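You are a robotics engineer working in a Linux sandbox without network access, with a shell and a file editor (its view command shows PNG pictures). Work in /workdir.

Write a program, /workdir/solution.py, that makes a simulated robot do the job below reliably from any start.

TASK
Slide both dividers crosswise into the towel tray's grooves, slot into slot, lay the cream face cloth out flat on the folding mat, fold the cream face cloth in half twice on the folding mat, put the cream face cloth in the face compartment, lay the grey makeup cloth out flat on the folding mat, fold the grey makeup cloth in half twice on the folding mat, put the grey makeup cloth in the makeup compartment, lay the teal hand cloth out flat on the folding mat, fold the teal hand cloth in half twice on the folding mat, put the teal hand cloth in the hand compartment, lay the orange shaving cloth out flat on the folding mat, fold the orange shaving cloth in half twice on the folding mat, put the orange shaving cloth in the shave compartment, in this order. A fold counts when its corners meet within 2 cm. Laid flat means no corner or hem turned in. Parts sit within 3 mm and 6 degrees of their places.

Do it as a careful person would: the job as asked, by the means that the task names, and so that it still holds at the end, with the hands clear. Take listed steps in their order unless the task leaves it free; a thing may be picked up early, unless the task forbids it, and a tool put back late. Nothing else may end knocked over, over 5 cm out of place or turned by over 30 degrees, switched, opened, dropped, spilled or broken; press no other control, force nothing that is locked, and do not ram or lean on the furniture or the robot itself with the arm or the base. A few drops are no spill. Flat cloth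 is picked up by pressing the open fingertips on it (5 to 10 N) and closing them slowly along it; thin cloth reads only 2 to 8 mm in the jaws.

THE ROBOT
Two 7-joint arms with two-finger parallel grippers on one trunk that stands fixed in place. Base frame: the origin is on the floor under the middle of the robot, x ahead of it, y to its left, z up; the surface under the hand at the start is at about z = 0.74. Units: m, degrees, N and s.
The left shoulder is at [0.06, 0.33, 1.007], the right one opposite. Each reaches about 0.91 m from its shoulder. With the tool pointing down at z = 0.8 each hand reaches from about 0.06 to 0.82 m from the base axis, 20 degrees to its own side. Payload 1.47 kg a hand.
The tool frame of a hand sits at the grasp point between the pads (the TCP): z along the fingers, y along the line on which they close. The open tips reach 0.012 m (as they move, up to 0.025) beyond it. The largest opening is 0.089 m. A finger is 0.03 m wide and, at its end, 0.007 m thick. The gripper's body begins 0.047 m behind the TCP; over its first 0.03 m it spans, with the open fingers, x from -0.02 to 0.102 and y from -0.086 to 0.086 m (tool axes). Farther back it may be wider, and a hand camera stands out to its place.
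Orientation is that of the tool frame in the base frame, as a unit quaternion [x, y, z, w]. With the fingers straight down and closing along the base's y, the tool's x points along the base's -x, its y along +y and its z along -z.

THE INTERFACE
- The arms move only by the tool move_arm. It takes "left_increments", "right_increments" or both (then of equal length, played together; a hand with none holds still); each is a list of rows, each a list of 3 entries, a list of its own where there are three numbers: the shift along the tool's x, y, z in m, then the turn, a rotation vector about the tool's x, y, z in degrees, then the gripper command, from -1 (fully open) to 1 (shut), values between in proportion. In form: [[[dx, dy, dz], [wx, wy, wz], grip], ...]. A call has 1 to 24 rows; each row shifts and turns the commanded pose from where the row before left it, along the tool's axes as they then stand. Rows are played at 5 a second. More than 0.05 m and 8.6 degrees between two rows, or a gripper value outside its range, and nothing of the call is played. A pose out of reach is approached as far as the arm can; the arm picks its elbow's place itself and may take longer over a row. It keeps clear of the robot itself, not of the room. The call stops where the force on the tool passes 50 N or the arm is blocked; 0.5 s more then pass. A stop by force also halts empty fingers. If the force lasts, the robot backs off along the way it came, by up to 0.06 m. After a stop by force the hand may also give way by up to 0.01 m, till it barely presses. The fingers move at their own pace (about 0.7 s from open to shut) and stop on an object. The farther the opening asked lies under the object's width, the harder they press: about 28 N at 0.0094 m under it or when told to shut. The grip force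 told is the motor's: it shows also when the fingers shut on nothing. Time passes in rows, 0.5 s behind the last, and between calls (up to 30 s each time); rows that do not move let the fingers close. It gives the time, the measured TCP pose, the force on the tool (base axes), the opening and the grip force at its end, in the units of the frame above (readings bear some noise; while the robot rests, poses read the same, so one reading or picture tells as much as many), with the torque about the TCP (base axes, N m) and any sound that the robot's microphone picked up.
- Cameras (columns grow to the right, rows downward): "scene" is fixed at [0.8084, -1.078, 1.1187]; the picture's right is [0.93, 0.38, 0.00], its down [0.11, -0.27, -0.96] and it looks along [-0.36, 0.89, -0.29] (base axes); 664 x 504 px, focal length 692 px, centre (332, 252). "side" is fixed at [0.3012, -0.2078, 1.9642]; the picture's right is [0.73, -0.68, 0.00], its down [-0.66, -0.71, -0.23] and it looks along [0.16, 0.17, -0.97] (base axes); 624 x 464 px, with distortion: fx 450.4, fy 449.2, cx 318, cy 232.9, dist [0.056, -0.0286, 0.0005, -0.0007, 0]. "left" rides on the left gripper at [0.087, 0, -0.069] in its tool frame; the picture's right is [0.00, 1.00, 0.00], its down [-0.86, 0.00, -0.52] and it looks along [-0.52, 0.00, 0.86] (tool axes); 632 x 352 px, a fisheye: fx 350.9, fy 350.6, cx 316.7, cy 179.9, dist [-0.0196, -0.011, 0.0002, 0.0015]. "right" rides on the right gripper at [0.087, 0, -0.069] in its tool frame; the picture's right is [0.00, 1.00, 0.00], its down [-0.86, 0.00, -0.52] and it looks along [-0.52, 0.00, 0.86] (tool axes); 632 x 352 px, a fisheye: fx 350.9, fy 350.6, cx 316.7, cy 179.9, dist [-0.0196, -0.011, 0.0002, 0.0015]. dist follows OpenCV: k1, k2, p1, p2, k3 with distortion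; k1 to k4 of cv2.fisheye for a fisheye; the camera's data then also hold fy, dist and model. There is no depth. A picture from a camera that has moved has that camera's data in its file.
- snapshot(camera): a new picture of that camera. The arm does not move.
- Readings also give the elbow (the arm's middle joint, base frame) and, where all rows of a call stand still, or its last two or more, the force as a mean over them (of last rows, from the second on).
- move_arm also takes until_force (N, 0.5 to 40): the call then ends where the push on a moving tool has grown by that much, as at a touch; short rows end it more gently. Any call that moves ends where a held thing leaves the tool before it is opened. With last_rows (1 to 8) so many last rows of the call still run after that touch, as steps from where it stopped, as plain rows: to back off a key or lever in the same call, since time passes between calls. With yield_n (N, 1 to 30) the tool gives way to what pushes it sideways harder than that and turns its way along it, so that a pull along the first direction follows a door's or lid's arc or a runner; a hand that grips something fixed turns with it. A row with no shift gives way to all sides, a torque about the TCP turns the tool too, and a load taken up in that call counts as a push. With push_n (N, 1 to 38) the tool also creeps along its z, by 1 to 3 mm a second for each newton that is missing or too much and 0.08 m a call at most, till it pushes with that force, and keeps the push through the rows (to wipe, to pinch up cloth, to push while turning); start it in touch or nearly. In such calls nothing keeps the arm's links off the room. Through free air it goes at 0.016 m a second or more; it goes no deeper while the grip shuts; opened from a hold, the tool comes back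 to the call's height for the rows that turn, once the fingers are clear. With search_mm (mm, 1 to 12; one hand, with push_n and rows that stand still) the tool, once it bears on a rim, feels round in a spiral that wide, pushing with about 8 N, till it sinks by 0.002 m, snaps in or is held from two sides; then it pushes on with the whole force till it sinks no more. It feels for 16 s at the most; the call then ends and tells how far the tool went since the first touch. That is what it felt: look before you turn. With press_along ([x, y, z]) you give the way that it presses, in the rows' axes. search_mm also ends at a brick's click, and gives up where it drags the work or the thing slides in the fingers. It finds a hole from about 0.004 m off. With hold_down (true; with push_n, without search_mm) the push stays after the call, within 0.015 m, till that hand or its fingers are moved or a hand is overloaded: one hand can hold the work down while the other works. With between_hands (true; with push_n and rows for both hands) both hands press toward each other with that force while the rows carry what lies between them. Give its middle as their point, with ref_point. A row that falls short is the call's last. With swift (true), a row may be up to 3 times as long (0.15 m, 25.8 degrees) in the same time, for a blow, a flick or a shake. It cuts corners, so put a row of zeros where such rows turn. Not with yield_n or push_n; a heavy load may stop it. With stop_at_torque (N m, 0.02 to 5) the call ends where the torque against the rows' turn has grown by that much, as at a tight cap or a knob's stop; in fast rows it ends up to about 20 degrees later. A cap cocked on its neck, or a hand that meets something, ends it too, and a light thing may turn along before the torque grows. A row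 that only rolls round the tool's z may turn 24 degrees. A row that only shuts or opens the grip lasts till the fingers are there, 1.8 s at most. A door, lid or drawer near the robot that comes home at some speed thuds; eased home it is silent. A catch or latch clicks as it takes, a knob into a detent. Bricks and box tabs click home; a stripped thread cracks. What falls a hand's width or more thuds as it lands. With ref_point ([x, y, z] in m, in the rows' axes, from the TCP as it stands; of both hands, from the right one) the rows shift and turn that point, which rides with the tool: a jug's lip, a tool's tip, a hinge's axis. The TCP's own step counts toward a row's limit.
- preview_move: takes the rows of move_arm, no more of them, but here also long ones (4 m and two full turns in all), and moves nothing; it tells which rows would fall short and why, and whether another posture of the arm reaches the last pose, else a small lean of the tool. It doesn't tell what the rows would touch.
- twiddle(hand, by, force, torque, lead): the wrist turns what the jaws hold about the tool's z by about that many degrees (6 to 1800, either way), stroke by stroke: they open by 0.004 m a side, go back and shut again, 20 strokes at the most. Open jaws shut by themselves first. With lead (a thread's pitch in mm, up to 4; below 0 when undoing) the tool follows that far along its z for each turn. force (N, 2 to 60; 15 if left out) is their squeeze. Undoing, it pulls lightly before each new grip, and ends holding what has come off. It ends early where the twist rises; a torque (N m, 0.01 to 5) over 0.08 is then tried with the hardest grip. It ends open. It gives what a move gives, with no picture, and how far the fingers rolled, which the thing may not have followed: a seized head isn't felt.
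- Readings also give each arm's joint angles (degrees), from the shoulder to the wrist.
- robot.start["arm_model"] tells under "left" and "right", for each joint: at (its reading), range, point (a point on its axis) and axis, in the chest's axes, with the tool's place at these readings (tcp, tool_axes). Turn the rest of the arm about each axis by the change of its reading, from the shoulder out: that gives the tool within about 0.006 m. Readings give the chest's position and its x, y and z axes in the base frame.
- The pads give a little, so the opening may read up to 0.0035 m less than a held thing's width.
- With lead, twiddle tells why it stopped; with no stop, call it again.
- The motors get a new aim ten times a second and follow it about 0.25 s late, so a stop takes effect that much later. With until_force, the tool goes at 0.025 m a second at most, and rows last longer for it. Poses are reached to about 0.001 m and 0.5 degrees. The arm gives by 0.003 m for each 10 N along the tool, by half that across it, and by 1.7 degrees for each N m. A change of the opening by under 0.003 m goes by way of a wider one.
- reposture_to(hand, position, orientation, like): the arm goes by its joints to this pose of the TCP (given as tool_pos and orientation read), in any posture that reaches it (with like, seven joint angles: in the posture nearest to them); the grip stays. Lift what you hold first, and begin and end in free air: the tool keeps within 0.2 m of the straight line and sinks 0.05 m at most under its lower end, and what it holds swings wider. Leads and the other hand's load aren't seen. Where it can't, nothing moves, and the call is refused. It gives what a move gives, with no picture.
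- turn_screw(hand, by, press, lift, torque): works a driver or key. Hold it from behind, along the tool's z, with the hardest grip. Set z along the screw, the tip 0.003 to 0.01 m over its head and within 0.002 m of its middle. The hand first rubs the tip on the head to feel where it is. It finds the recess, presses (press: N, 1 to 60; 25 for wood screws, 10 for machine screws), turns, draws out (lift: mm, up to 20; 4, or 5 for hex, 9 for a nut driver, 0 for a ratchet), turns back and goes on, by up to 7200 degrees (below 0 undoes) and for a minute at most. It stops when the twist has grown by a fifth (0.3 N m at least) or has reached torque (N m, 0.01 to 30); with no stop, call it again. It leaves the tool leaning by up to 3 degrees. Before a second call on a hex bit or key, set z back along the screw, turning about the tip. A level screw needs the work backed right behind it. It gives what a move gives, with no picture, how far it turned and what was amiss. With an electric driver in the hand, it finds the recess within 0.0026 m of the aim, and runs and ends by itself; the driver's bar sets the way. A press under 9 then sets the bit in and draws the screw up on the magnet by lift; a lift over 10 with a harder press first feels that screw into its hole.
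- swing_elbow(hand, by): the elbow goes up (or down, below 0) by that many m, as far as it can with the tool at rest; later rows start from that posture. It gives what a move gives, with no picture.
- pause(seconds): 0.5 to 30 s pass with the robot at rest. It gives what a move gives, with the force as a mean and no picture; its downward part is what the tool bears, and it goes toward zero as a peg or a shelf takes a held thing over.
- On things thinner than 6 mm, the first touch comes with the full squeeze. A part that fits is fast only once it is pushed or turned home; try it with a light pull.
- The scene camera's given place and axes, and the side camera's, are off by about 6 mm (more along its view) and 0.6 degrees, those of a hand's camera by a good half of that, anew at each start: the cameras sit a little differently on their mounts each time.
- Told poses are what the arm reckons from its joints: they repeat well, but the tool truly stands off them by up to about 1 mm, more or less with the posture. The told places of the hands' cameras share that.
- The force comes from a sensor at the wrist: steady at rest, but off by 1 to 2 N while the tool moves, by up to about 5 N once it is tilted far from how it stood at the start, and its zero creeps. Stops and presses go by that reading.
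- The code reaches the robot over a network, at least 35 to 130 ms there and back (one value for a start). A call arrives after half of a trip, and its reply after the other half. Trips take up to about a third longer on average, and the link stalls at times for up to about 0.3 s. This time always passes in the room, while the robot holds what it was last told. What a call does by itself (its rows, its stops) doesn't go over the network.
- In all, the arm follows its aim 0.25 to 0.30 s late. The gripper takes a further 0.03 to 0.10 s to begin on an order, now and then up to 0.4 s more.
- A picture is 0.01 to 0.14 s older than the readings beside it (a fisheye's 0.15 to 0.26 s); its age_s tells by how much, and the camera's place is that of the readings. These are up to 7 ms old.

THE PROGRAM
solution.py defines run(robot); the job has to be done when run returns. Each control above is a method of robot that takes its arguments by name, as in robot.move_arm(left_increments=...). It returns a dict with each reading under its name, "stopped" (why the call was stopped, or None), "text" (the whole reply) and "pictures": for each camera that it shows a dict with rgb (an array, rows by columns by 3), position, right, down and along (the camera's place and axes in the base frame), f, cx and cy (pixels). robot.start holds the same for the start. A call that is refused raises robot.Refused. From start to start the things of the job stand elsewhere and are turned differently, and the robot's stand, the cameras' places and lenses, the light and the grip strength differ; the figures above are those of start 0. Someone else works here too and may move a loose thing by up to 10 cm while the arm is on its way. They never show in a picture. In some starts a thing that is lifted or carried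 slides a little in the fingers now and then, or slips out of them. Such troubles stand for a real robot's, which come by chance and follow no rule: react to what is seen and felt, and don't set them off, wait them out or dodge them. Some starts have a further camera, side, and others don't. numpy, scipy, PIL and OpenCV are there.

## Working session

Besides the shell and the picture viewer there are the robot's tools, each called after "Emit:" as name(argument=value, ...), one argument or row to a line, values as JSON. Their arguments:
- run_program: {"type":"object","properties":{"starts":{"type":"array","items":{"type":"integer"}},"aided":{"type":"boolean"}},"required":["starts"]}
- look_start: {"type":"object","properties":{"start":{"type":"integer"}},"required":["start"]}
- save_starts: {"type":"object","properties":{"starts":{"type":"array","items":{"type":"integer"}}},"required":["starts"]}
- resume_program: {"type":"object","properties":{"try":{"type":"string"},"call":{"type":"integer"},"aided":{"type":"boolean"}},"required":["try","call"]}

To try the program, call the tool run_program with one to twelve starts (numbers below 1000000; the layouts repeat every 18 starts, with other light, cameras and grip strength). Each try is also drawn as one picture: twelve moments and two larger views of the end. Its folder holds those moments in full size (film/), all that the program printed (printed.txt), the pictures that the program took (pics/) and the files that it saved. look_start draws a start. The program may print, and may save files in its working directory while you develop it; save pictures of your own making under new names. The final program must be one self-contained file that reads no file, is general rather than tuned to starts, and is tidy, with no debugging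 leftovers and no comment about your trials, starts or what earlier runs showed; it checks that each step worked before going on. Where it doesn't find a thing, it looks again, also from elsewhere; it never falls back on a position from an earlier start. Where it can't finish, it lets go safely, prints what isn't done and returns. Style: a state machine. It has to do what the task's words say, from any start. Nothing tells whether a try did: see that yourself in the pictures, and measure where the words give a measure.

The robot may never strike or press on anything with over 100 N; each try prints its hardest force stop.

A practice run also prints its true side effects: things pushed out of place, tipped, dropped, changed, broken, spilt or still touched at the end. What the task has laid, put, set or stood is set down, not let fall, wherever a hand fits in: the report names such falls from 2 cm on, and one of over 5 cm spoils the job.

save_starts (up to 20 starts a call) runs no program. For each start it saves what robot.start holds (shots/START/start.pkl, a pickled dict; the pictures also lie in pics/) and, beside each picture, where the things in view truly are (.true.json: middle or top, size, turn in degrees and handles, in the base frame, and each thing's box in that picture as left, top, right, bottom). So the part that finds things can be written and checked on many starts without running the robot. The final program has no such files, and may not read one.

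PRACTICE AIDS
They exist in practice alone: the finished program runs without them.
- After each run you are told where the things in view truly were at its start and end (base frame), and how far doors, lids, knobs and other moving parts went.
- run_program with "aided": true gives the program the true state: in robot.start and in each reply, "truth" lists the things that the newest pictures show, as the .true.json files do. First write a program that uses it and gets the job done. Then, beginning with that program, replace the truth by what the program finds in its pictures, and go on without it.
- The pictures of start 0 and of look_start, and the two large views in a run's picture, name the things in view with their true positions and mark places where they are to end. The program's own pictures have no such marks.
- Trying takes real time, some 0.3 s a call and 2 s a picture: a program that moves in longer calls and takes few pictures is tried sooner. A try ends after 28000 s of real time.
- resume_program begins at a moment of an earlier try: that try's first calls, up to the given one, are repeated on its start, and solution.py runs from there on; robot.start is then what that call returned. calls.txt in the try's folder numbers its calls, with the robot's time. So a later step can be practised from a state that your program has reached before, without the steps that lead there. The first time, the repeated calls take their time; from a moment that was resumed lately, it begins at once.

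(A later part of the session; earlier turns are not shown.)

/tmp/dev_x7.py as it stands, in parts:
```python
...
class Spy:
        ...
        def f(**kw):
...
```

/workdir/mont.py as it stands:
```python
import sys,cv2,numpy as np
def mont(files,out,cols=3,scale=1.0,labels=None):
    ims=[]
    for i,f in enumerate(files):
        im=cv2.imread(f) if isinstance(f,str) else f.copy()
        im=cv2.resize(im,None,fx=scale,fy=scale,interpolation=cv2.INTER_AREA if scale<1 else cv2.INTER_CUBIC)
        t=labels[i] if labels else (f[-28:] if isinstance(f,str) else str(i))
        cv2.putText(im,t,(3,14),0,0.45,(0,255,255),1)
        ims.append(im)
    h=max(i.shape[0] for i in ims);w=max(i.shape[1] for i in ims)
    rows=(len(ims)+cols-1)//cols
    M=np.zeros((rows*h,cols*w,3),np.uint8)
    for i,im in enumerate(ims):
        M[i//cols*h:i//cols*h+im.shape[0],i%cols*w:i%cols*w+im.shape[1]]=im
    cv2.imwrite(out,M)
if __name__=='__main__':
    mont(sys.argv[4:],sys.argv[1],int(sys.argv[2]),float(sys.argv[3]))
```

```bash
cd /workdir && cmp solution.py final_060.py && echo same && ls runs | tail -14 && cat runs/060_start4043/printed.txt | head -80 && ls runs/060_start4043/pics | wc -l
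```

```text
same
059_start3229
059_start3230
060_start4032
060_start4033
060_start4034
060_start4035
060_start4036
060_start4037
060_start4038
060_start4039
060_start4040
060_start4041
060_start4042
060_start4043
Not done: the cream cloth, the grey cloth, the teal cloth, the orange cloth - no success at the step open_up
412
```

View /workdir/runs/060_start4043/film.png

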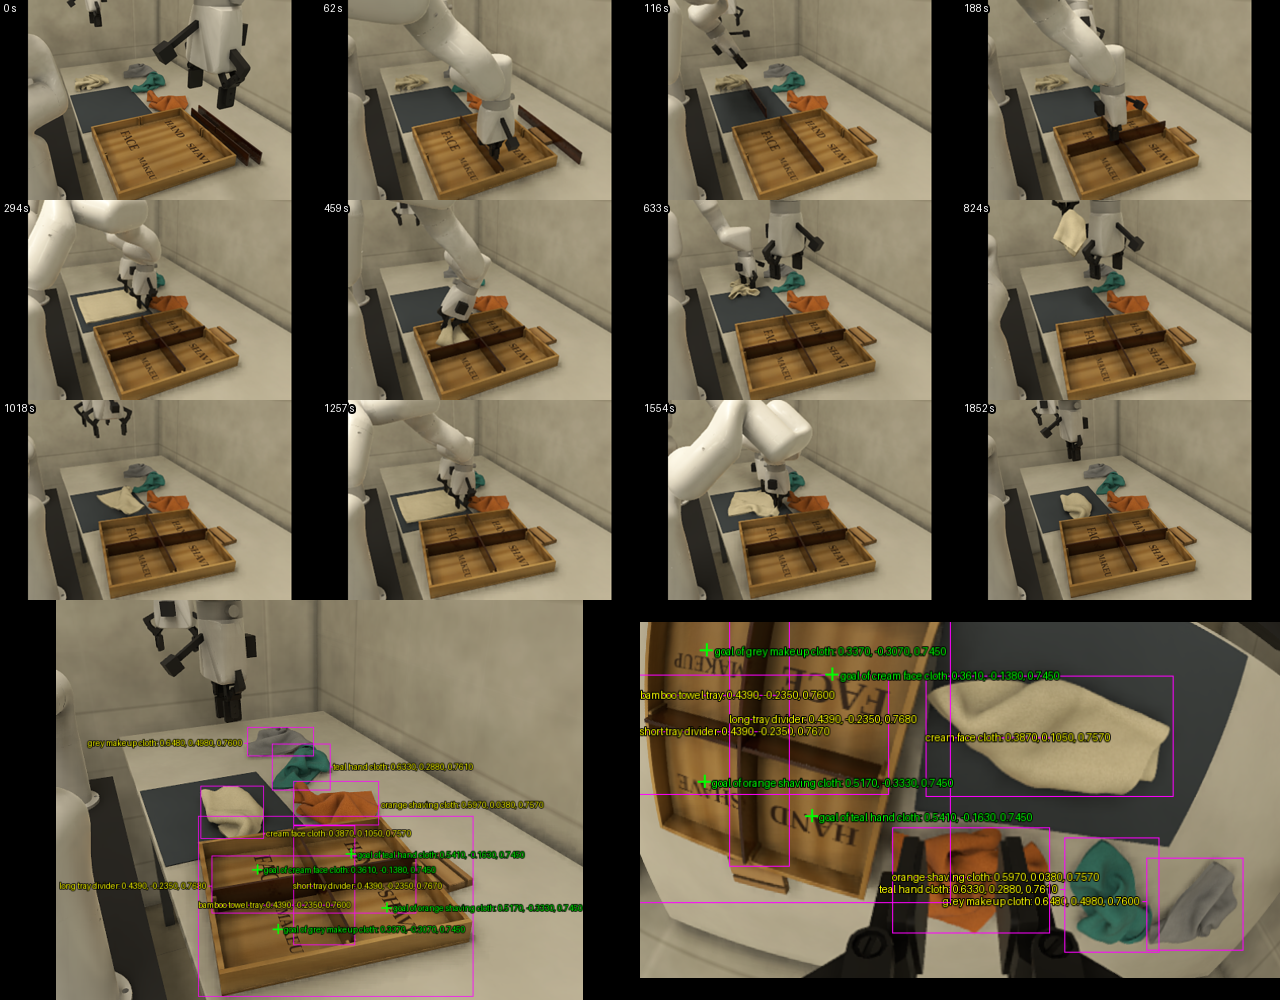

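```bash
cd /workdir && ls runs/060_start4043/film && head -5 runs/060_start4043/calls.txt | cut -c1-300 && grep -n -i -E "stop|force" runs/060_start4043/calls.txt | cut -c1-260 | head -80
```

```text
00_0s.png
01_62s.png
02_116s.png
03_188s.png
04_294s.png
05_459s.png
06_633s.png
07_824s.png
08_1018s.png
09_1257s.png
10_1554s.png
11_1852s.png
1 3.8 s reposture_to
2 7.4 s reposture_to
3 8.6 s move_arm
4 8.6 s snapshot
5 8.7 s snapshot
```

```bash
cd /workdir && ls runs/060_start4043/pics | tr '\n' ' ' | head -c 6000
```

```text
000_left.json 000_left.png 000_right.json 000_right.png 000_scene.json 000_scene.png 000_side.json 000_side.png 005_left.json 005_left.png 006_right.json 006_right.png 008_left.json 008_left.png 009_right.json 009_right.png 012_left.json 012_left.png 013_right.json 013_right.png 015_right.json 015_right.png 018_right.json 018_right.png 020_right.json 020_right.png 023_right.json 023_right.png 024_left.json 024_left.png 026_right.json 026_right.png 033_left.json 033_left.png 051_right.json 051_right.png 053_right.json 053_right.png 054_left.json 054_left.png 056_right.json 056_right.png 064_left.json 064_left.png 075_right.json 075_right.png 076_left.json 076_left.png 080_right.json 080_right.png 089_left.json 089_left.png 100_right.json 100_right.png 101_left.json 101_left.png 104_right.json 104_right.png 113_left.json 113_left.png 125_right.json 125_right.png 127_left.json 127_left.png 128_right.json 128_right.png 131_left.json 131_left.png 142_right.json 142_right.png 154_left.json 154_left.png 155_right.json 155_right.png 163_left.json 163_left.png 164_right.json 164_right.png 172_left.json 172_left.png 173_right.json 173_right.png 181_left.json 181_left.png 182_right.json 182_right.png 190_left.json 190_left.png 191_right.json 191_right.png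 201_right.json 201_right.png 208_left.json 208_left.png 209_right.json 209_right.png 217_left.json 217_left.png 218_right.json 218_right.png 226_left.json 226_left.png 227_right.json 227_right.png 235_left.json 235_left.png 236_right.json 236_right.png 244_left.json 244_left.png 245_right.json 245_right.png 250_right.json 250_right.png 259_right.json 259_right.png 261_right.json 261_right.png 263_right.json 263_right.png 270_left.json 270_left.png 274_left.json 274_left.png 275_right.json 275_right.png 283_right.json 283_right.png 287_left.json 287_left.png 288_right.json 288_right.png 296_right.json 296_right.png 302_left.json 302_left.png 303_right.json 303_right.png 311_right.json 311_right.png 319_left.json 319_left.png 321_left.json 321_left.png 328_right.json 328_right.png 337_left.json 337_left.png 338_right.json 338_right.png 340_left.json 340_left.png 342_left.json 342_left.png 347_left.json 347_left.png 348_right.json 348_right.png 350_left.json 350_left.png 352_left.json 352_left.png 360_right.json 360_right.png 365_left.json 365_left.png 366_right.json 366_right.png 368_left.json 368_left.png 370_left.json 370_left.png 378_right.json 378_right.png 385_left.json 385_left.png 386_right.json 386_right.png 397_left.json 397_left.png 398_right.json 398_right.png 405_left.json 405_left.png 406_right.json 406_right.png 417_left.json 417_left.png 418_right.json 418_right.png 423_right.json 423_right.png 432_right.json 432_right.png 434_right.json 434_right.png 436_right.json 436_right.png 443_left.json 443_left.png 446_left.json 446_left.png 447_right.json 447_right.png 456_right.json 456_right.png 461_left.json 461_left.png 462_right.json 462_right.png 471_right.json 471_right.png 474_left.json 474_left.png 475_right.json 475_right.png 483_right.json 483_right.png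 494_left.json 494_left.png 495_right.json 495_right.png 502_left.json 502_left.png 503_right.json 503_right.png 510_left.json 510_left.png 511_right.json 511_right.png 520_right.json 520_right.png 523_left.json 523_left.png 524_right.json 524_right.png 532_right.json 532_right.png 540_left.json 540_left.png 541_right.json 541_right.png 548_left.json 548_left.png 549_right.json 549_right.png 556_left.json 556_left.png 557_right.json 557_right.png 565_left.json 565_left.png 566_right.json 566_right.png 573_left.json 573_left.png 574_right.json 574_right.png 576_left.json 576_left.png 583_right.json 583_right.png 591_left.json 591_left.png 592_right.json 592_right.png 599_left.json 599_left.png 600_right.json 600_right.png 607_left.json 607_left.png 608_right.json 608_right.png 610_left.json 610_left.png 618_right.json 618_right.png 625_left.json 625_left.png 626_right.json 626_right.png 633_left.json 633_left.png 634_right.json 634_right.png 641_left.json 641_left.png 642_right.json 642_right.png 650_left.json 650_left.png 651_right.json 651_right.png 661_left.json 661_left.png 662_right.json 662_right.png 667_right.json 667_right.png 676_right.json 676_right.png 678_right.json 678_right.png 680_right.json 680_right.png 687_left.json 687_left.png 693_left.json 693_left.png 694_right.json 694_right.png 696_left.json 696_left.png 697_right.json 697_right.png 704_left.json 704_left.png 705_right.json 705_right.png 707_right.json 707_right.png 716_right.json 716_right.png 723_left.json 723_left.png 724_right.json 724_right.png 731_left.json 731_left.png 732_right.json 732_right.png 739_left.json 739_left.png 740_right.json 740_right.png 751_left.json 751_left.png 752_right.json 752_right.png 757_right.json 757_right.png 765_right.json 765_right.png 767_right.json 767_right.png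 769_right.json 769_right.png 776_left.json 776_left.png 779_left.json 779_left.png 780_right.json 780_right.png 788_left.json 788_left.png 789_right.json 789_right.png 796_left.json 796_left.png 797_right.json 797_right.png 804_left.json 804_left.png 805_right.json 805_right.png 813_right.json 813_right.png 820_left.json 820_left.png 821_right.json 821_right.png 830_right.json 830_right.png 833_left.json 833_left.png 834_right.json 834_right.png 842_right.json 842_right.png 852_left.json 852_left.png 859_right.json 859_right.png 867_left.json 867_left.png 868_right.json 868_right.png 875_left.json 875_left.png 876_right.json 876_right.png 883_left.json 883_left.png 884_right.json 884_right.png 891_left.json 891_left.png 892_right.json 892_right.png 899_left.json 899_left.png 900_right.json 900_right.png 902_right.json 902_right.png 911_right.json 911_right.png 913_right.json 913_right.png 915_right.json 915_right.png 
```

```bash
cd /workdir && python3 -c "
import cv2,glob
from mont import mont
d='runs/060_start4043/'
fs=[d+'film/02_116s.png',d+'film/05_459s.png']
mont([cv2.imread(f) for f in fs],'v/a.png',2,1.0,[f.split('/')[-1] for f in fs])
fs=sorted(glob.glob(d+'pics/*.png'))
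fs=[f for f in fs if 50<=int(f.split('/')[-1][:3])<=142]
mont([cv2.imread(f) for f in fs],'v/b.png',4,0.6,[f.split('/')[-1] for f in fs])
fs=sorted(glob.glob(d+'pics/*.png'))
fs=[f for f in fs if 270<=int(f.split('/')[-1][:3])<=386]
mont([cv2.imread(f) for f in fs],'v/c.png',5,0.55,[f.split('/')[-1] for f in fs])
"; grep -n "class \|^def \|    def " solution.py
```

```text
47:class Trouble(Exception):
51:class Interrupted(Exception):
55:def unit(v):
60:def heading(v):
64:def direction(degrees):
68:def left_of(v):
72:def wrap(degrees, period=360.0):
76:def distance(a, b):
80:def extent(points):
85:def meeting(a, way_a, b, way_b):
90:def lifted(xy, z):
94:def other(hand):
100:def pose(xy, z, az, width, lean=(0.0, 0.0)):
105:def changed(p, xy=None, z=None, az=None, width=None, lean=None):
110:def shifted(p, xy=(0.0, 0.0), z=0.0, **others):
114:def backed(p, by):
119:def rotation_of(p):
123:def tip_reach(width):
128:def tcp_of(p):
132:def camera_pose(xy, z, az, lean=0.0):
138:def grip_command(width):
142:class Arm:
145:    def __init__(self, start, hand):
155:    def forward(self, joints):
164:    def posture(self, p, swing):
181:    def outward(self, xy):
184:    def azimuth(self, xy, az, period=360.0):
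188:    def lean(self, xy, z=MAT_Z, wanted=(0.0, 0.0)):
199:    def reaching(self, p):
202:    def overhead(self, xy, z, az=None, lean=28.0):
211:class Hands:
214:    def __init__(self, robot):
221:    def width(self, hand):
224:    def force(self, hand):
227:    def torque(self, hand):
230:    def holds(self, hand):
233:    def position(self, hand):
236:    def rotation(self, hand):
239:    def measured(self, hand):
247:    def resync(self, hand, width):
250:    def reposture(self, hand, goal, swing=0.0):
257:    def travel(self, **goals):
275:    def wound_up(self, hand):
280:    def arrived(self, hand, goal, slack=1):
284:    def move(self, *legs, **options):
314:    def fell_short(self):
317:    def carry(self, *legs, **options):
321:    def play(self, track, options):
342:class Slab:
345:    def __init__(self, centre, yaw, half, z):
349:    def at(self, *local):
352:    def local(self, xy):
355:    def outside(self, xy):
359:    def midline(self, share):
363:    def placed(self, x, y, yaw):
367:class Grid:
370:    def __init__(self, centre, half, z, cell=0.001, yaw=0.0):
376:    def disc(self, diameter):
379:    def blob(self, mask, thinnest):
387:    def snug(self, mask, rgb):
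389:        def blur(image):
398:    def area(self, mask):
401:    def outline(self, mask):
413:class View:
416:    def __init__(self, picture, white, mount):
427:    def seat(self, mount):
431:    def hide(self, points):
438:    def bend(self, angle):
441:    def pixels(self, points):
447:    def rays(self, pixels):
455:    def on_plane(self, pixels, z):
459:    def sample(self, points):
465:def composite(views, grid):
472:def tones(rgb):
479:def shows(rgb, *names):
485:def peak(values):
492:def border_pixels(view, slab, name, reach):
513:def border_misfit(view, slab, sides):
518:def fit_slab(slab, name, views):
533:def likeliest(grid, evidence, half):
545:def gripper_parts(width):
547:    def body(*sections):
558:def table_grid(z):
562:class Eyes:
565:    def __init__(self, robot, hands):
570:    def snap(self, hand):
582:    def look(self, *cameras, **poses):
587:    def update(self, name, views, afresh=False):
602:    def calibrate(self, views):
604:        def apply(x):
610:        def misfit(x):
623:    def mark_table(self):
630:    def spot_dividers(self, views):
637:    def spot_fallen(self, views):
642:    def silhouette(self, colour, views, grid):
659:    def cloth(self, colour, views, centre, half=0.3, z=MAT_Z + 0.002):
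669:def top_hem(view, corner, along, outward, z, first):
685:def top_corner(view, corner, ways, z):
695:def top_edges(view, centre):
718:def dark_wood(rgb):
722:def fallen_divider(view, centre, length):
726:    def wood(grid):
729:    def slot(side):
736:    def axes_of(x):
739:    def misfit(x):
760:def read_labels(view, tray):
762:    def pattern(ink):
791:class Corner:
794:    def __init__(self, points, index):
795:        def leg(sign):
811:class Outline:
814:    def __init__(self, points, area, centre, cut):
817:    def bends(self, reach, least):
823:    def corners(self):
827:    def farthest(self, way):
830:    def border(self, place, way):
834:    def tips(self, yaw):
839:    def steps(self, yaw):
844:    def stretch(self, first, last):
847:    def quadrangle(self):
871:class State(Enum):
900:class Job:
903:    def __init__(self, robot):
916:    def item(self):
920:    def mat(self):
924:    def tray(self):
927:    def run(self):
938:    def step(self, state):
948:    def tries(self, state):
951:    def next_item(self):
957:    def withdraw(self):
971:    def aside(self, hand):
975:    def step_aside(self, hand):
979:    def look_at_table(self, shift=(0.0, 0.0)):
982:    def look_at_mat(self, ahead=0.0, height=0.335):
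986:    def above_tray(self, az):
989:    def look_at_tray(self, az, **others):
999:    def beside_tray(self):
1003:    def watch_tray(self):
1008:    def tray_stayed(self):
1012:    def survey(self):
1034:    def note_cloths(self, views):
1043:    def groove_azimuth(self):
1047:    def aim_at_tray(self):
1054:    def look_at_divider(self, centre, yaw):
1060:    def take_divider(self):
1062:        def over_tray(edge):
1065:        def measures(edge, name):
1093:    def stands_loose(self, edge):
1099:    def lift_divider(self, centre, yaw, rise=0.0):
1116:    def insert_divider(self):
1121:        def holding(farther, z, pitch, sway=0.0, **pace):
1129:        def wiggle(first, last, swings):
1156:    def regrip_divider(self):
1164:    def stand_on_mat(self, hand):
1177:    def pick_up_fallen(self):
1181:        def room(place):
1220:    def draw_divider(self, middle, az, way):
1229:    def hand_over(self):
1246:    def seat_divider(self):
1262:    def divider_sits(self, name, view):
1271:    def pinch(self, **poses):
1283:    def scoop(self, edges, inward, depth, thickness, least):
1288:        def closing(share, **pace):
1306:    def let_go(self, holding, outward, width=0.02, sweep=0.035):
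1313:    def lay_down(self, span, length):
1321:        def both(middle, height, share=1.0, **pace):
1333:    def recover(self):
1357:    def intruder(self, depth):
1365:    def clear_mat(self):
1387:    def find_cloth(self):
1402:    def see_cloth(self, views, place, *window):
1408:    def draw_out(self):
1410:        def worth(choice):
1427:    def fish_out(self):
1436:    def pull(self, hand, grip, inward):
1448:    def ground(self, xy):
1451:    def trail_poses(self, hand, az):
1458:    def trail(self, hand, az):
1465:    def open_up(self):
1486:    def within_wrist(self, hand, place, az):
1491:    def measure_mat(self, *viewpoint):
1496:    def inspect(self):
1519:    def best_edge(self):
1532:    def spread(self):
1547:    def slide(self):
1560:    def fold_over(self, ends, layers):
1572:    def smooth(self, pins, outward, layers, stroke=0.07, clearance=0.0045):
1574:        def opening(width, z=0.0, **pace):
1583:    def see_folded(self, size, z):
1593:    def fold_once(self):
1609:    def check_half(self):
1622:    def judged(self, gap, onward):
1627:    def fold_again(self):
1639:    def check_quarter(self):
1651:    def unfold(self):
1657:    def compartment(self, colour):
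1661:    def stow(self):
1663:        def over(way, z, lean=0.0, **pace):
1684:    def lies_inside(self, colour, view):
1690:    def look_down(self, toward, az):
1696:    def check_stowed(self):
1713:    def review(self):
1724:def run(robot):
```

View /workdir/v/a.png

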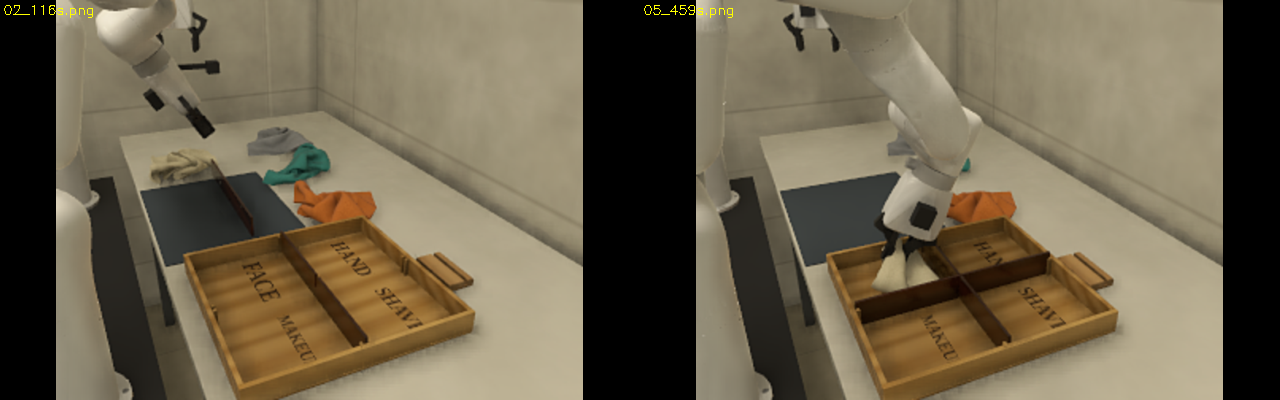

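View /workdir/v/b.png

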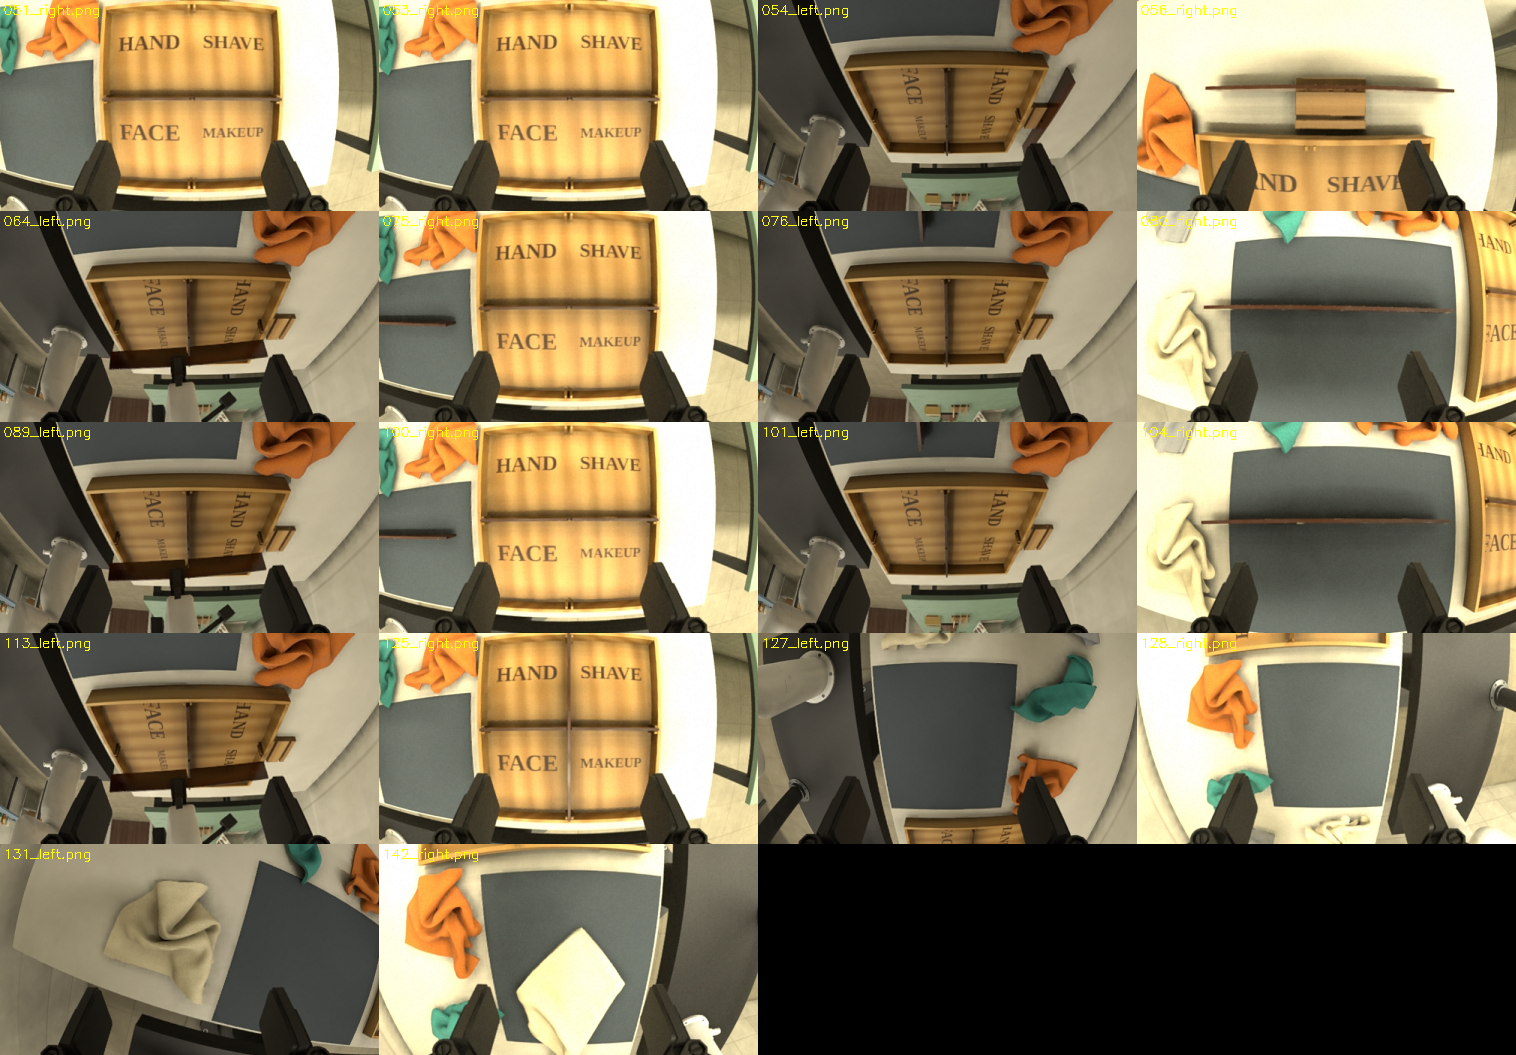

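View /workdir/v/c.png

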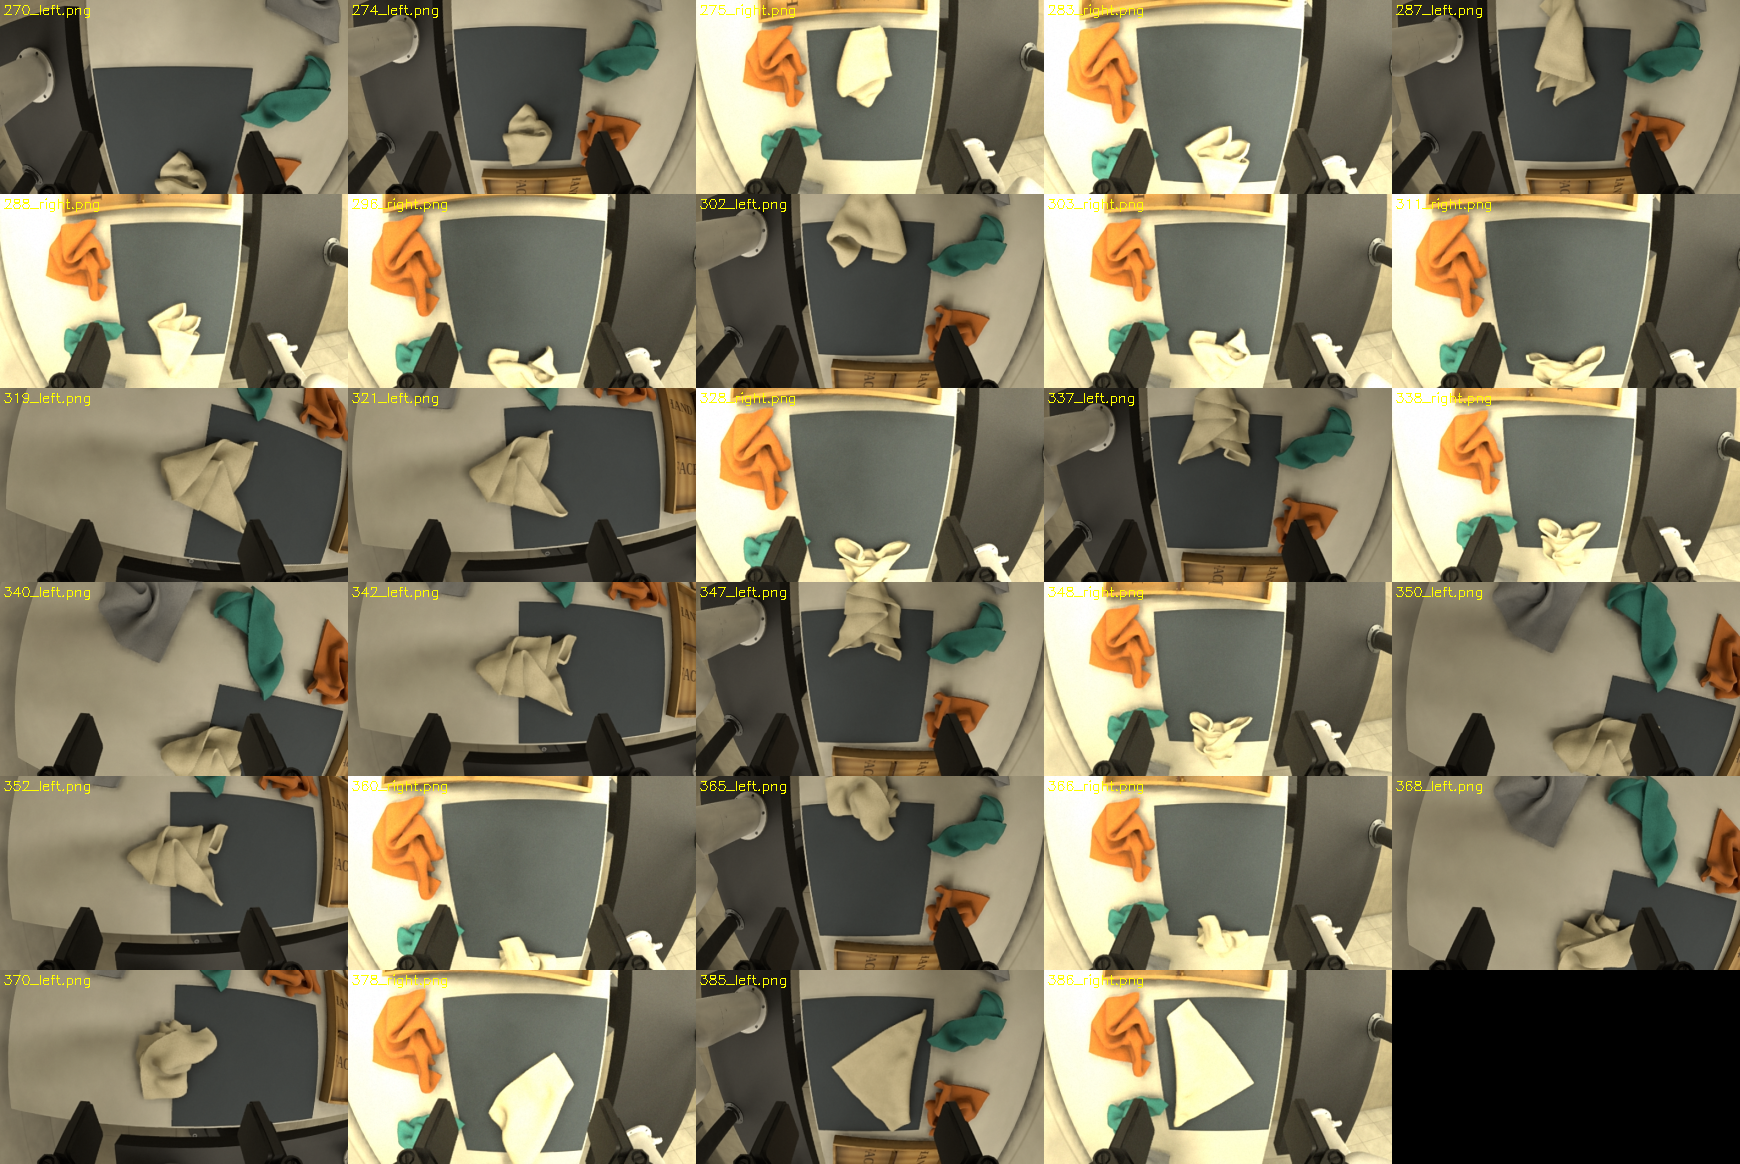

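```bash
cd /workdir && python3 -c "
import cv2,glob
from mont import mont
d='runs/060_start4043/'
fs=sorted(glob.glob(d+'pics/*.png'))
n=lambda f:int(f.split('/')[-1][:3])
fs=[f for f in fs if n(f) in (244,245,250,259,261,263,417,418,423,432,434,436,661,662,667,676,678,680,751,752,757,765,767,769,899,900,902,911,913,915)]
mont([cv2.imread(f) for f in fs],'v/c.png',6,0.52,[f.split('/')[-1] for f in fs])
"; sed -n 405,484p solution.py; sed -n 562,668p solution.py; sed -n 1583,1725p solution.py
```

```text
        points = ndimage.gaussian_filter1d(self.xy[rows, columns], 1.5, axis=0, mode="wrap")
        if cv2.contourArea(points.astype(np.float32), True) < 0:
            points = points[::-1]
        points = np.vstack([points, points[:1]])
        way = np.r_[0, np.cumsum(np.linalg.norm(np.diff(points, axis=0), axis=1))]
        return np.column_stack([np.interp(np.arange(0, way[-1], 0.001), way, c) for c in points.T])


class View:
    """A picture of a hand camera, with the table's colour and a correction of the camera's seat on its mount."""

    def __init__(self, picture, white, mount):
        self.picture = picture
        self.focal = np.array([picture["f"], picture["fy"]])
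        self.centre = np.array([picture["cx"], picture["cy"]])
        self.told = Rotation.from_matrix(np.column_stack([picture[k] for k in ("right", "down", "along")]))
        self.seat(mount)
        self.rgb = ((picture["rgb"] + 4.0) / (white + 4.0)).astype(np.float32)
        self.glare = 250 / (white.max() + 4.0)
        overexposed = (picture["rgb"].max(2) >= 250) & (self.rgb.min(2) > 0.7 * self.glare)
        self.rgb[overexposed] = self.rgb[overexposed].max(1, keepdims=True)

    def seat(self, mount):
        self.place = self.picture["position"] + self.told.apply(mount[:3])
        self.axes = (self.told * Rotation.from_rotvec(mount[3:])).as_matrix()

    def hide(self, points):
        """Blanks what lies behind the convex body of these points."""
        if ((points - self.place) @ self.axes[:, 2]).max() > 0:
            mask = np.zeros(self.rgb.shape[:2], np.uint8)
            cv2.fillConvexPoly(mask, cv2.convexHull(self.pixels(points).round().astype(np.int32)), 1)
            self.rgb[mask > 0] = np.nan

    def bend(self, angle):
        return angle * np.polyval(np.r_[self.picture["dist"][::-1], 1], angle ** 2)

    def pixels(self, points):
        local = (np.asarray(points) - self.place) @ self.axes
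        radius = np.hypot(local[..., 0], local[..., 1]) + 1e-12
        angle = np.minimum(np.arctan2(radius, local[..., 2]), 1.4)
        return local[..., :2] * (self.bend(angle) / radius)[..., None] * self.focal + self.centre

    def rays(self, pixels):
        flat = (np.asarray(pixels) - self.centre) / self.focal
        bent = np.linalg.norm(flat, axis=-1) + 1e-12
        angle = bent
        for _ in range(8):
            angle = angle + bent - self.bend(angle)
        return np.concatenate([flat * (np.sin(angle) / bent)[..., None], np.cos(angle)[..., None]], -1) @ self.axes.T

    def on_plane(self, pixels, z):
        rays = self.rays(pixels)
        return self.place[:2] + rays[..., :2] * ((z - self.place[2]) / rays[..., 2])[..., None]

    def sample(self, points):
        """Colours relative to the table's at an array (rows, columns, 3) of points; NaN where unseen."""
        where = self.pixels(points).astype(np.float32)
        return cv2.remap(self.rgb, where[..., 0], where[..., 1], cv2.INTER_LINEAR, borderValue=(np.nan,) * 3)


def composite(views, grid):
    """The grid's colours, each from the nearest camera that sees it."""
    samples = np.array([view.sample(grid.points) for view in views])
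    far = np.array([np.linalg.norm(grid.xy - view.place[:2], axis=-1) for view in views]) + 9 * np.isnan(samples[..., 0])
    return np.take_along_axis(samples, far.argmin(0)[None, ..., None], 0)[0]


def tones(rgb):
    """Log brightness, red over green, and yellow over blue less the yellowing of shadows."""
    r, g, b = np.moveaxis(np.log(rgb), -1, 0)
    brightness = (r + g + b) / 3
    return np.stack([brightness, r - g, (r + g) / 2 - b + 0.1 * brightness], -1)


def shows(rgb, *names):
    """Where the colours are nearest to one of the named surfaces."""
    misfit = (((tones(rgb)[..., None, :] - np.float32(list(TONES.values()))) * np.float32([0.05, 1.5, 1])) ** 2).sum(-1)
    return np.isin(misfit.argmin(-1), [list(TONES).index(name) for name in names]) & np.isfinite(rgb[..., 0])


class Eyes:
    """Takes pictures with the hand cameras and keeps the places of the mat and the tray up to date."""

    def __init__(self, robot, hands):
        self.robot, self.hands = robot, hands
        self.white, self.mount = {}, {hand: np.zeros(6) for hand in HANDS}
        self.slabs, self.table = {}, None

    def snap(self, hand):
        picture = self.robot.snapshot(camera=hand)["pictures"][hand]
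        if hand not in self.white:
            colours = picture["rgb"].reshape(-1, 3)
            self.white[hand] = np.median(colours[colours.min(1) >= np.percentile(colours.min(1), 80)], 0)
        view = View(picture, self.white[hand], self.mount[hand])
        view.hand = hand
        for owner in HANDS:
            for part in gripper_parts(self.hands.width(owner))[:-1 if owner == hand else None]:
                view.hide(self.hands.rotation(owner).apply(part) + self.hands.reading[owner + "_tool_pos"])
        return view

    def look(self, *cameras, **poses):
        """Brings the hands to the poses and returns a view for each of the cameras."""
        self.hands.travel(**poses)
        return [self.snap(hand) for hand in cameras]

    def update(self, name, views, afresh=False):
        """Measures the mat or the tray, near its last place or else anywhere; tells whether it was found."""
        fits = [] if afresh else [fit_slab(self.slabs[name], name, views)]
        if afresh or fits[0][0] > 0.003:
            half, z = SLABS[name]
            grid = table_grid(z)
            rgb = composite(views, grid)
            centre, yaw = likeliest(grid, shows(rgb, *SURFACES[name]) - 0.5 * shows(rgb, "table", "divider"), half)
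            fits += [fit_slab(Slab(centre, wrap(yaw + turn, 180), half, z), name, views) for turn in (0, 90)]
        misfit, slab = min(fits, key=lambda fit: fit[0])
        found = misfit < (0.007 if self.mount["right"].any() else 0.016)
        if found:
            self.slabs[name] = slab
        return found

    def calibrate(self, views):
        """Finds how the cameras sit on the hands, so that all views agree on the mat and the tray."""
        def apply(x):
            self.mount = {"left": x[:6], "right": x[6:12]}
            self.slabs = {name: slab.placed(*p) for (name, slab), p in zip(self.slabs.items(), x[12:].reshape(2, 3))}
            for view in views:
                view.seat(self.mount[view.hand])

        def misfit(x):
            apply(x)
            return np.concatenate([border_misfit(view, self.slabs[name], sides) for view, name, sides in borders]
                                  + [x[:12] * np.tile(np.repeat([0.3, 0.17], 3), 2)])

        x = np.concatenate([self.mount[hand] for hand in HANDS] + [np.r_[s.centre, s.yaw] for s in self.slabs.values()])
        for reach in (0.012, 0.004):
            borders = [(view, name, border_pixels(view, slab, name, reach))
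                       for view in views for name, slab in self.slabs.items()]
            x = optimize.least_squares(misfit, x, loss="soft_l1", f_scale=0.0005, ftol=1e-4,
                                       x_scale=np.r_[np.full(12, 0.001), [0.001, 0.001, 0.2] * 2]).x
            apply(x)

    def mark_table(self):
        """Marks the work area round the mat; it begins where the mat or the tray does, whichever is nearer."""
        mat, tray = self.slabs["mat"], self.slabs["tray"]
        ahead = direction(wrap(mat.yaw, 90))
        near = min(s.centre @ ahead - np.abs(s.axes @ ahead) @ s.half for s in (mat, tray)) - 0.002
        self.table = Slab(mat.centre + ahead * (near + 0.3 - mat.centre @ ahead), heading(ahead), (0.3, 0.7), TABLE_Z)

    def spot_dividers(self, views):
        """The rough centre and yaw of the dividers that stand outside the tray."""
        grid = table_grid(0.772)
        rgb = composite(views, grid)
        free = (self.slabs["tray"].outside(grid.xy) > 0.005) & (self.table.outside(grid.xy) < 0)
        return likeliest(grid, shows(rgb, "divider", "tray", "cream") & (tones(rgb)[..., 0] < -0.8) & free, (0.17, 0.03))

    def spot_fallen(self, views):
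        """The rough centre and yaw of the broadest strip of the dividers' wood."""
        grid = table_grid(FALLEN_Z)
        return likeliest(grid, dark_wood(composite(views, grid)) & (self.table.outside(grid.xy) < 0), (0.17, 0.02))

    def silhouette(self, colour, views, grid):
        """Where every view that sees the spot shows the cloth of this colour, and where no view sees.

        Overexposed, the cream cloth looks like the table, so glare on the mat or in the tray counts as cream.
        In the tray the lower layers lie in shadow, so brightness counts for little there."""
        evening = 0.8 if self.slabs["tray"].outside(grid.frame.centre) < 0 else 0
        may_glare = (colour == "cream") & (np.min([slab.outside(grid.xy) for slab in self.slabs.values()], 0) < -0.004)
        mask = unseen = True
        for view in views:
            rgb = cv2.GaussianBlur(view.sample(grid.points), (3, 3), 0)
            glare = may_glare & shows(rgb, "table") & (rgb.max(-1) > 0.93 * view.glare)
            evened = rgb / rgb.mean(-1, keepdims=True) ** evening
            mask &= grid.snug(shows(rgb, colour) | glare, evened) | np.isnan(rgb[..., 0])
            unseen &= np.isnan(rgb[..., 0])
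        unseen |= self.table.outside(grid.xy) > 0
        return grid.blob(mask & ~unseen, 0.013), unseen

    def cloth(self, colour, views, centre, half=0.3, z=MAT_Z + 0.002):
        """The outline of a cloth near a place, or None."""
        grid = Grid(centre, half, z, half / 240)
        mask, unseen = self.silhouette(colour, views, grid)
        if grid.area(mask) < 0.004:
            return None
        cut = grid.xy[unseen & (cv2.dilate(mask.astype(np.uint8), grid.disc(0.006)) > 0)]
        return Outline(grid.outline(mask), grid.area(mask), grid.xy[mask].mean(0), cut)


    def see_folded(self, size, z):
        """Looks closely at the folded cloth; tells whether its outline fills the place that the fold should leave."""
        self.measure_mat(-0.135, 0.19)
        self.see_cloth(self.mat_views, self.mat.centre, 0.2, z)
        if not self.cloth:
            return False
        local = self.frame.local(self.cloth.points)
        misfit = np.r_[local.min(0), local.max(0)] - (0, -size[1], size[0], 0)
        return np.abs(misfit).max() < 0.035

    def fold_once(self):
        """Both hands bring the far corners onto the near ones.

        They end a little to the left, since the second fold will shift the two layers against each other."""
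        far_left, near_left, near_right, far_right = self.corners
        ahead, left = self.frame.axes
        edges, ends = {}, {}
        for hand, far, near in (("left", far_left, near_left), ("right", far_right, near_right)):
            inset = -0.035 * SIDE[hand] * left
            edges[hand] = self.cloth.border(far + inset, ahead), self.frame.yaw + 90 * SIDE[hand]
            ends[hand] = self.cloth.border(near + inset, -ahead) + HALF_OVERHANG[hand] * ahead + HALF_LEAD * left
        if not self.scoop(edges, -ahead, HALF_DEPTH, 0.003, 0.002):
            return State.INSPECT
        self.fold_over(ends, 2)
        return State.CHECK_HALF

    def check_half(self):
        """Measures how far the upper corners lie from the lower ones."""
        ahead, left = self.frame.axes
        if not self.see_folded((CLOTH_SIDE / 2, CLOTH_SIDE), MAT_Z + 0.005):
            return State.FIND_CLOTH
        self.tops = [top_corner(view, self.cloth.farthest(side * left - ahead), (ahead, -side * left), MAT_Z + 0.011)
                     for view, side in zip(self.mat_views, SIDE.values())]
        if any(top is None for top in self.tops):
            return State.DRAW_OUT
        gaps = (self.tops - self.corners[1:3]) @ self.frame.axes.T
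        self.handle = "left", self.tops[0], MAT_Z + 0.006
        return self.judged(np.linalg.norm(gaps, axis=1).max(), State.FOLD_AGAIN)

    def judged(self, gap, onward):
        """The next state for a fold whose corners lie this far apart."""
        self.gaps[self.item] = gap
        return onward if gap < CORNER_GAP or self.tries(State.UNFOLD) >= REFOLDS else State.UNFOLD

    def fold_again(self):
        """The right hand brings the right end, both layers, onto the left end."""
        far_left, near_left, near_right, far_right = self.corners
        skew = (self.tops[0] - near_left - self.tops[1] + near_right) @ self.frame.axes[0]
        edge = near_right + 0.06 * unit(far_right - near_right)
        goal = near_left + (0.06 + skew / 2 + QUARTER_LEAD) * unit(far_left - near_left)
        way = unit(goal - edge)
        if not self.scoop({"right": (edge, heading(way) - 90)}, way, QUARTER_DEPTH, 0.007, 0.005):
            return State.CHECK_HALF
        self.fold_over({"right": goal - QUARTER_OVERHANG * way}, 4)
        return State.CHECK_QUARTER

    def check_quarter(self):
        """Measures how far apart the four corners lie; the two covered ones are known from before."""
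        near_left, (ahead, left) = self.corners[1], self.frame.axes
        if not self.see_folded((CLOTH_SIDE / 2, CLOTH_SIDE / 2), MAT_Z + 0.014):
            return State.FIND_CLOTH
        tips = self.cloth.tips(self.frame.yaw)
        top = top_corner(self.mat_views[0], tips[0], (ahead, -left), MAT_Z + 0.023)
        if top is None:
            return State.DRAW_OUT
        self.handle = "left", top, MAT_Z + 0.018
        return self.judged(extent([near_left, self.tops[0], top, *tips]), State.STOW)

    def unfold(self):
        """Takes a cloth whose corners don't meet by its top layer, to lay it out anew."""
        hand, corner, z = self.handle
        inward = direction(self.mat.yaw - 45)
        return self.pull(hand, pose(corner + 0.04 * inward, z, self.mat.yaw + 90, 0.04), inward)

    def compartment(self, colour):
        middle = self.tray.at(self.quarters[COMPARTMENTS[colour]] * (self.tray.half / 2 - 0.0028))
        return Slab(middle, self.tray.yaw, self.tray.half / 2 - 0.006, FLOOR_Z)

    def stow(self):
        """Takes all layers near their corners and trails them in over the far wall, which keeps them taut."""
        def over(way, z, lean=0.0, **pace):
            return dict(right=pose(place + way * track, FLOOR_Z + z, heading(track) + 87, 0, -lean * track), **pace)

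        hands, ahead = self.hands, self.frame.axes[0]
        self.look_at_tray(60, left=self.aside("left"))
        edge = self.cloth.border(self.frame.at(0, -STOW_OFFSET), -ahead)
        if distance(edge, self.arms["left"].shoulder) < 0.27:
            hands.reposture("left", self.aside("left"), swing=48)  # turns the left shoulder away from the right wrist
        depth = STOW_DEPTH + np.clip(-self.frame.local(edge)[0], 0.001, 0.009)
        if not self.scoop({"right": (edge, self.frame.yaw + 90)}, ahead, depth, 0.0095, 0.0122):
            return State.CHECK_QUARTER
        held, yaw = hands.at["right"], wrap(self.tray.yaw, 90)
        place = Slab(self.compartment(self.item).centre, yaw, (0, 0), 0).at(self.frame.local(held[:2]) + (-0.054, 0.055))
        track = direction(yaw - STOW_SKEW)
        hands.carry(*[dict(right=shifted(held, way * ahead, z), step=0.025)
                      for way, z in ((0.014, 0.036), (0.06, 0.09), (0.06, 0.17))], over(0.125, 0.17, step=0.04))
        hands.carry(*[over(*stage, step=0.02)
                      for stage in ((0.125, 0.10), (0.05, 0.07), (0.02, 0.05, STOW_LEAN / 2), (0, 0.026, STOW_LEAN))])
        self.let_go(["right"], -track, 0.055, 0.0)
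        return State.CHECK_STOWED

    def lies_inside(self, colour, view):
        """The outline of a cloth that lies wholly within its compartment, or None."""
        room = self.compartment(colour)
        cloth = self.eyes.cloth(colour, [view], room.centre, 0.16, RIM_Z - 0.005)
        return cloth if cloth and room.outside(cloth.points).max() < 0.004 and cloth.area > 0.012 else None

    def look_down(self, toward, az):
        """The view and the outline of the stowed cloth from straight above its corner that points toward an azimuth."""
        corner = self.cloth.farthest(direction(toward))
        view, = self.eyes.look("right", right=camera_pose(corner + 0.015 * direction(toward), FLOOR_Z + 0.24, az, 14))
        return view, self.eyes.cloth(self.item, [view], corner, 0.14, FLOOR_Z + 0.012) or self.cloth

    def check_stowed(self):
        """Sees that the cloth lies in its compartment and that its corners still meet."""
        self.cloth, yaw = self.lies_inside(self.item, self.look_at_tray(60)), wrap(self.tray.yaw, 90)
        self.places[self.item] = self.compartment(self.item).centre
        if not self.cloth:
            return State.FIND_CLOTH
        far_left = self.look_down(yaw + 45, 45)[1].farthest(direction(yaw + 15))
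        view, near = self.look_down(yaw + 135, 90)
        tips = near.steps(yaw)
        top = top_corner(view, tips[0], (direction(yaw), direction(yaw - 90)), FLOOR_Z + 0.022)
        self.handle = "right", tips[0] if top is None else top, FLOOR_Z + 0.018
        fold, *seen = Slab(self.handle[1], yaw, (0, 0), 0).local([far_left, *tips])
        # Lower layers that have slid show at the far fold; their corners then lie that much farther in.
        nearest, leftmost, slid = np.min(seen, 0)[0], np.max(seen, 0)[1], max(2 * fold[0] - CLOTH_SIDE, 0)
        covered = (nearest, -0.002), (0, leftmost), (slid, leftmost / 2)
        return self.judged(extent([(0, 0), *seen, *covered]), State.NEXT_ITEM)

    def review(self):
        """Looks over the filled tray and tells what is amiss."""
        view = self.look_at_tray(0)
        faults = [f"the {colour} cloth isn't inside its compartment" for colour in COMPARTMENTS
                  if not self.lies_inside(colour, view)]
        faults += [f"the {colour} cloth's corners lie {1000 * gap:.0f} mm apart" for colour, gap in self.gaps.items()
                   if gap >= CORNER_GAP]
        print("Not done: " + "; ".join(faults) if faults else "Done: the dividers sit and the four cloths are stowed.")
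        return State.DONE


def run(robot):
    Job(robot).run()
```

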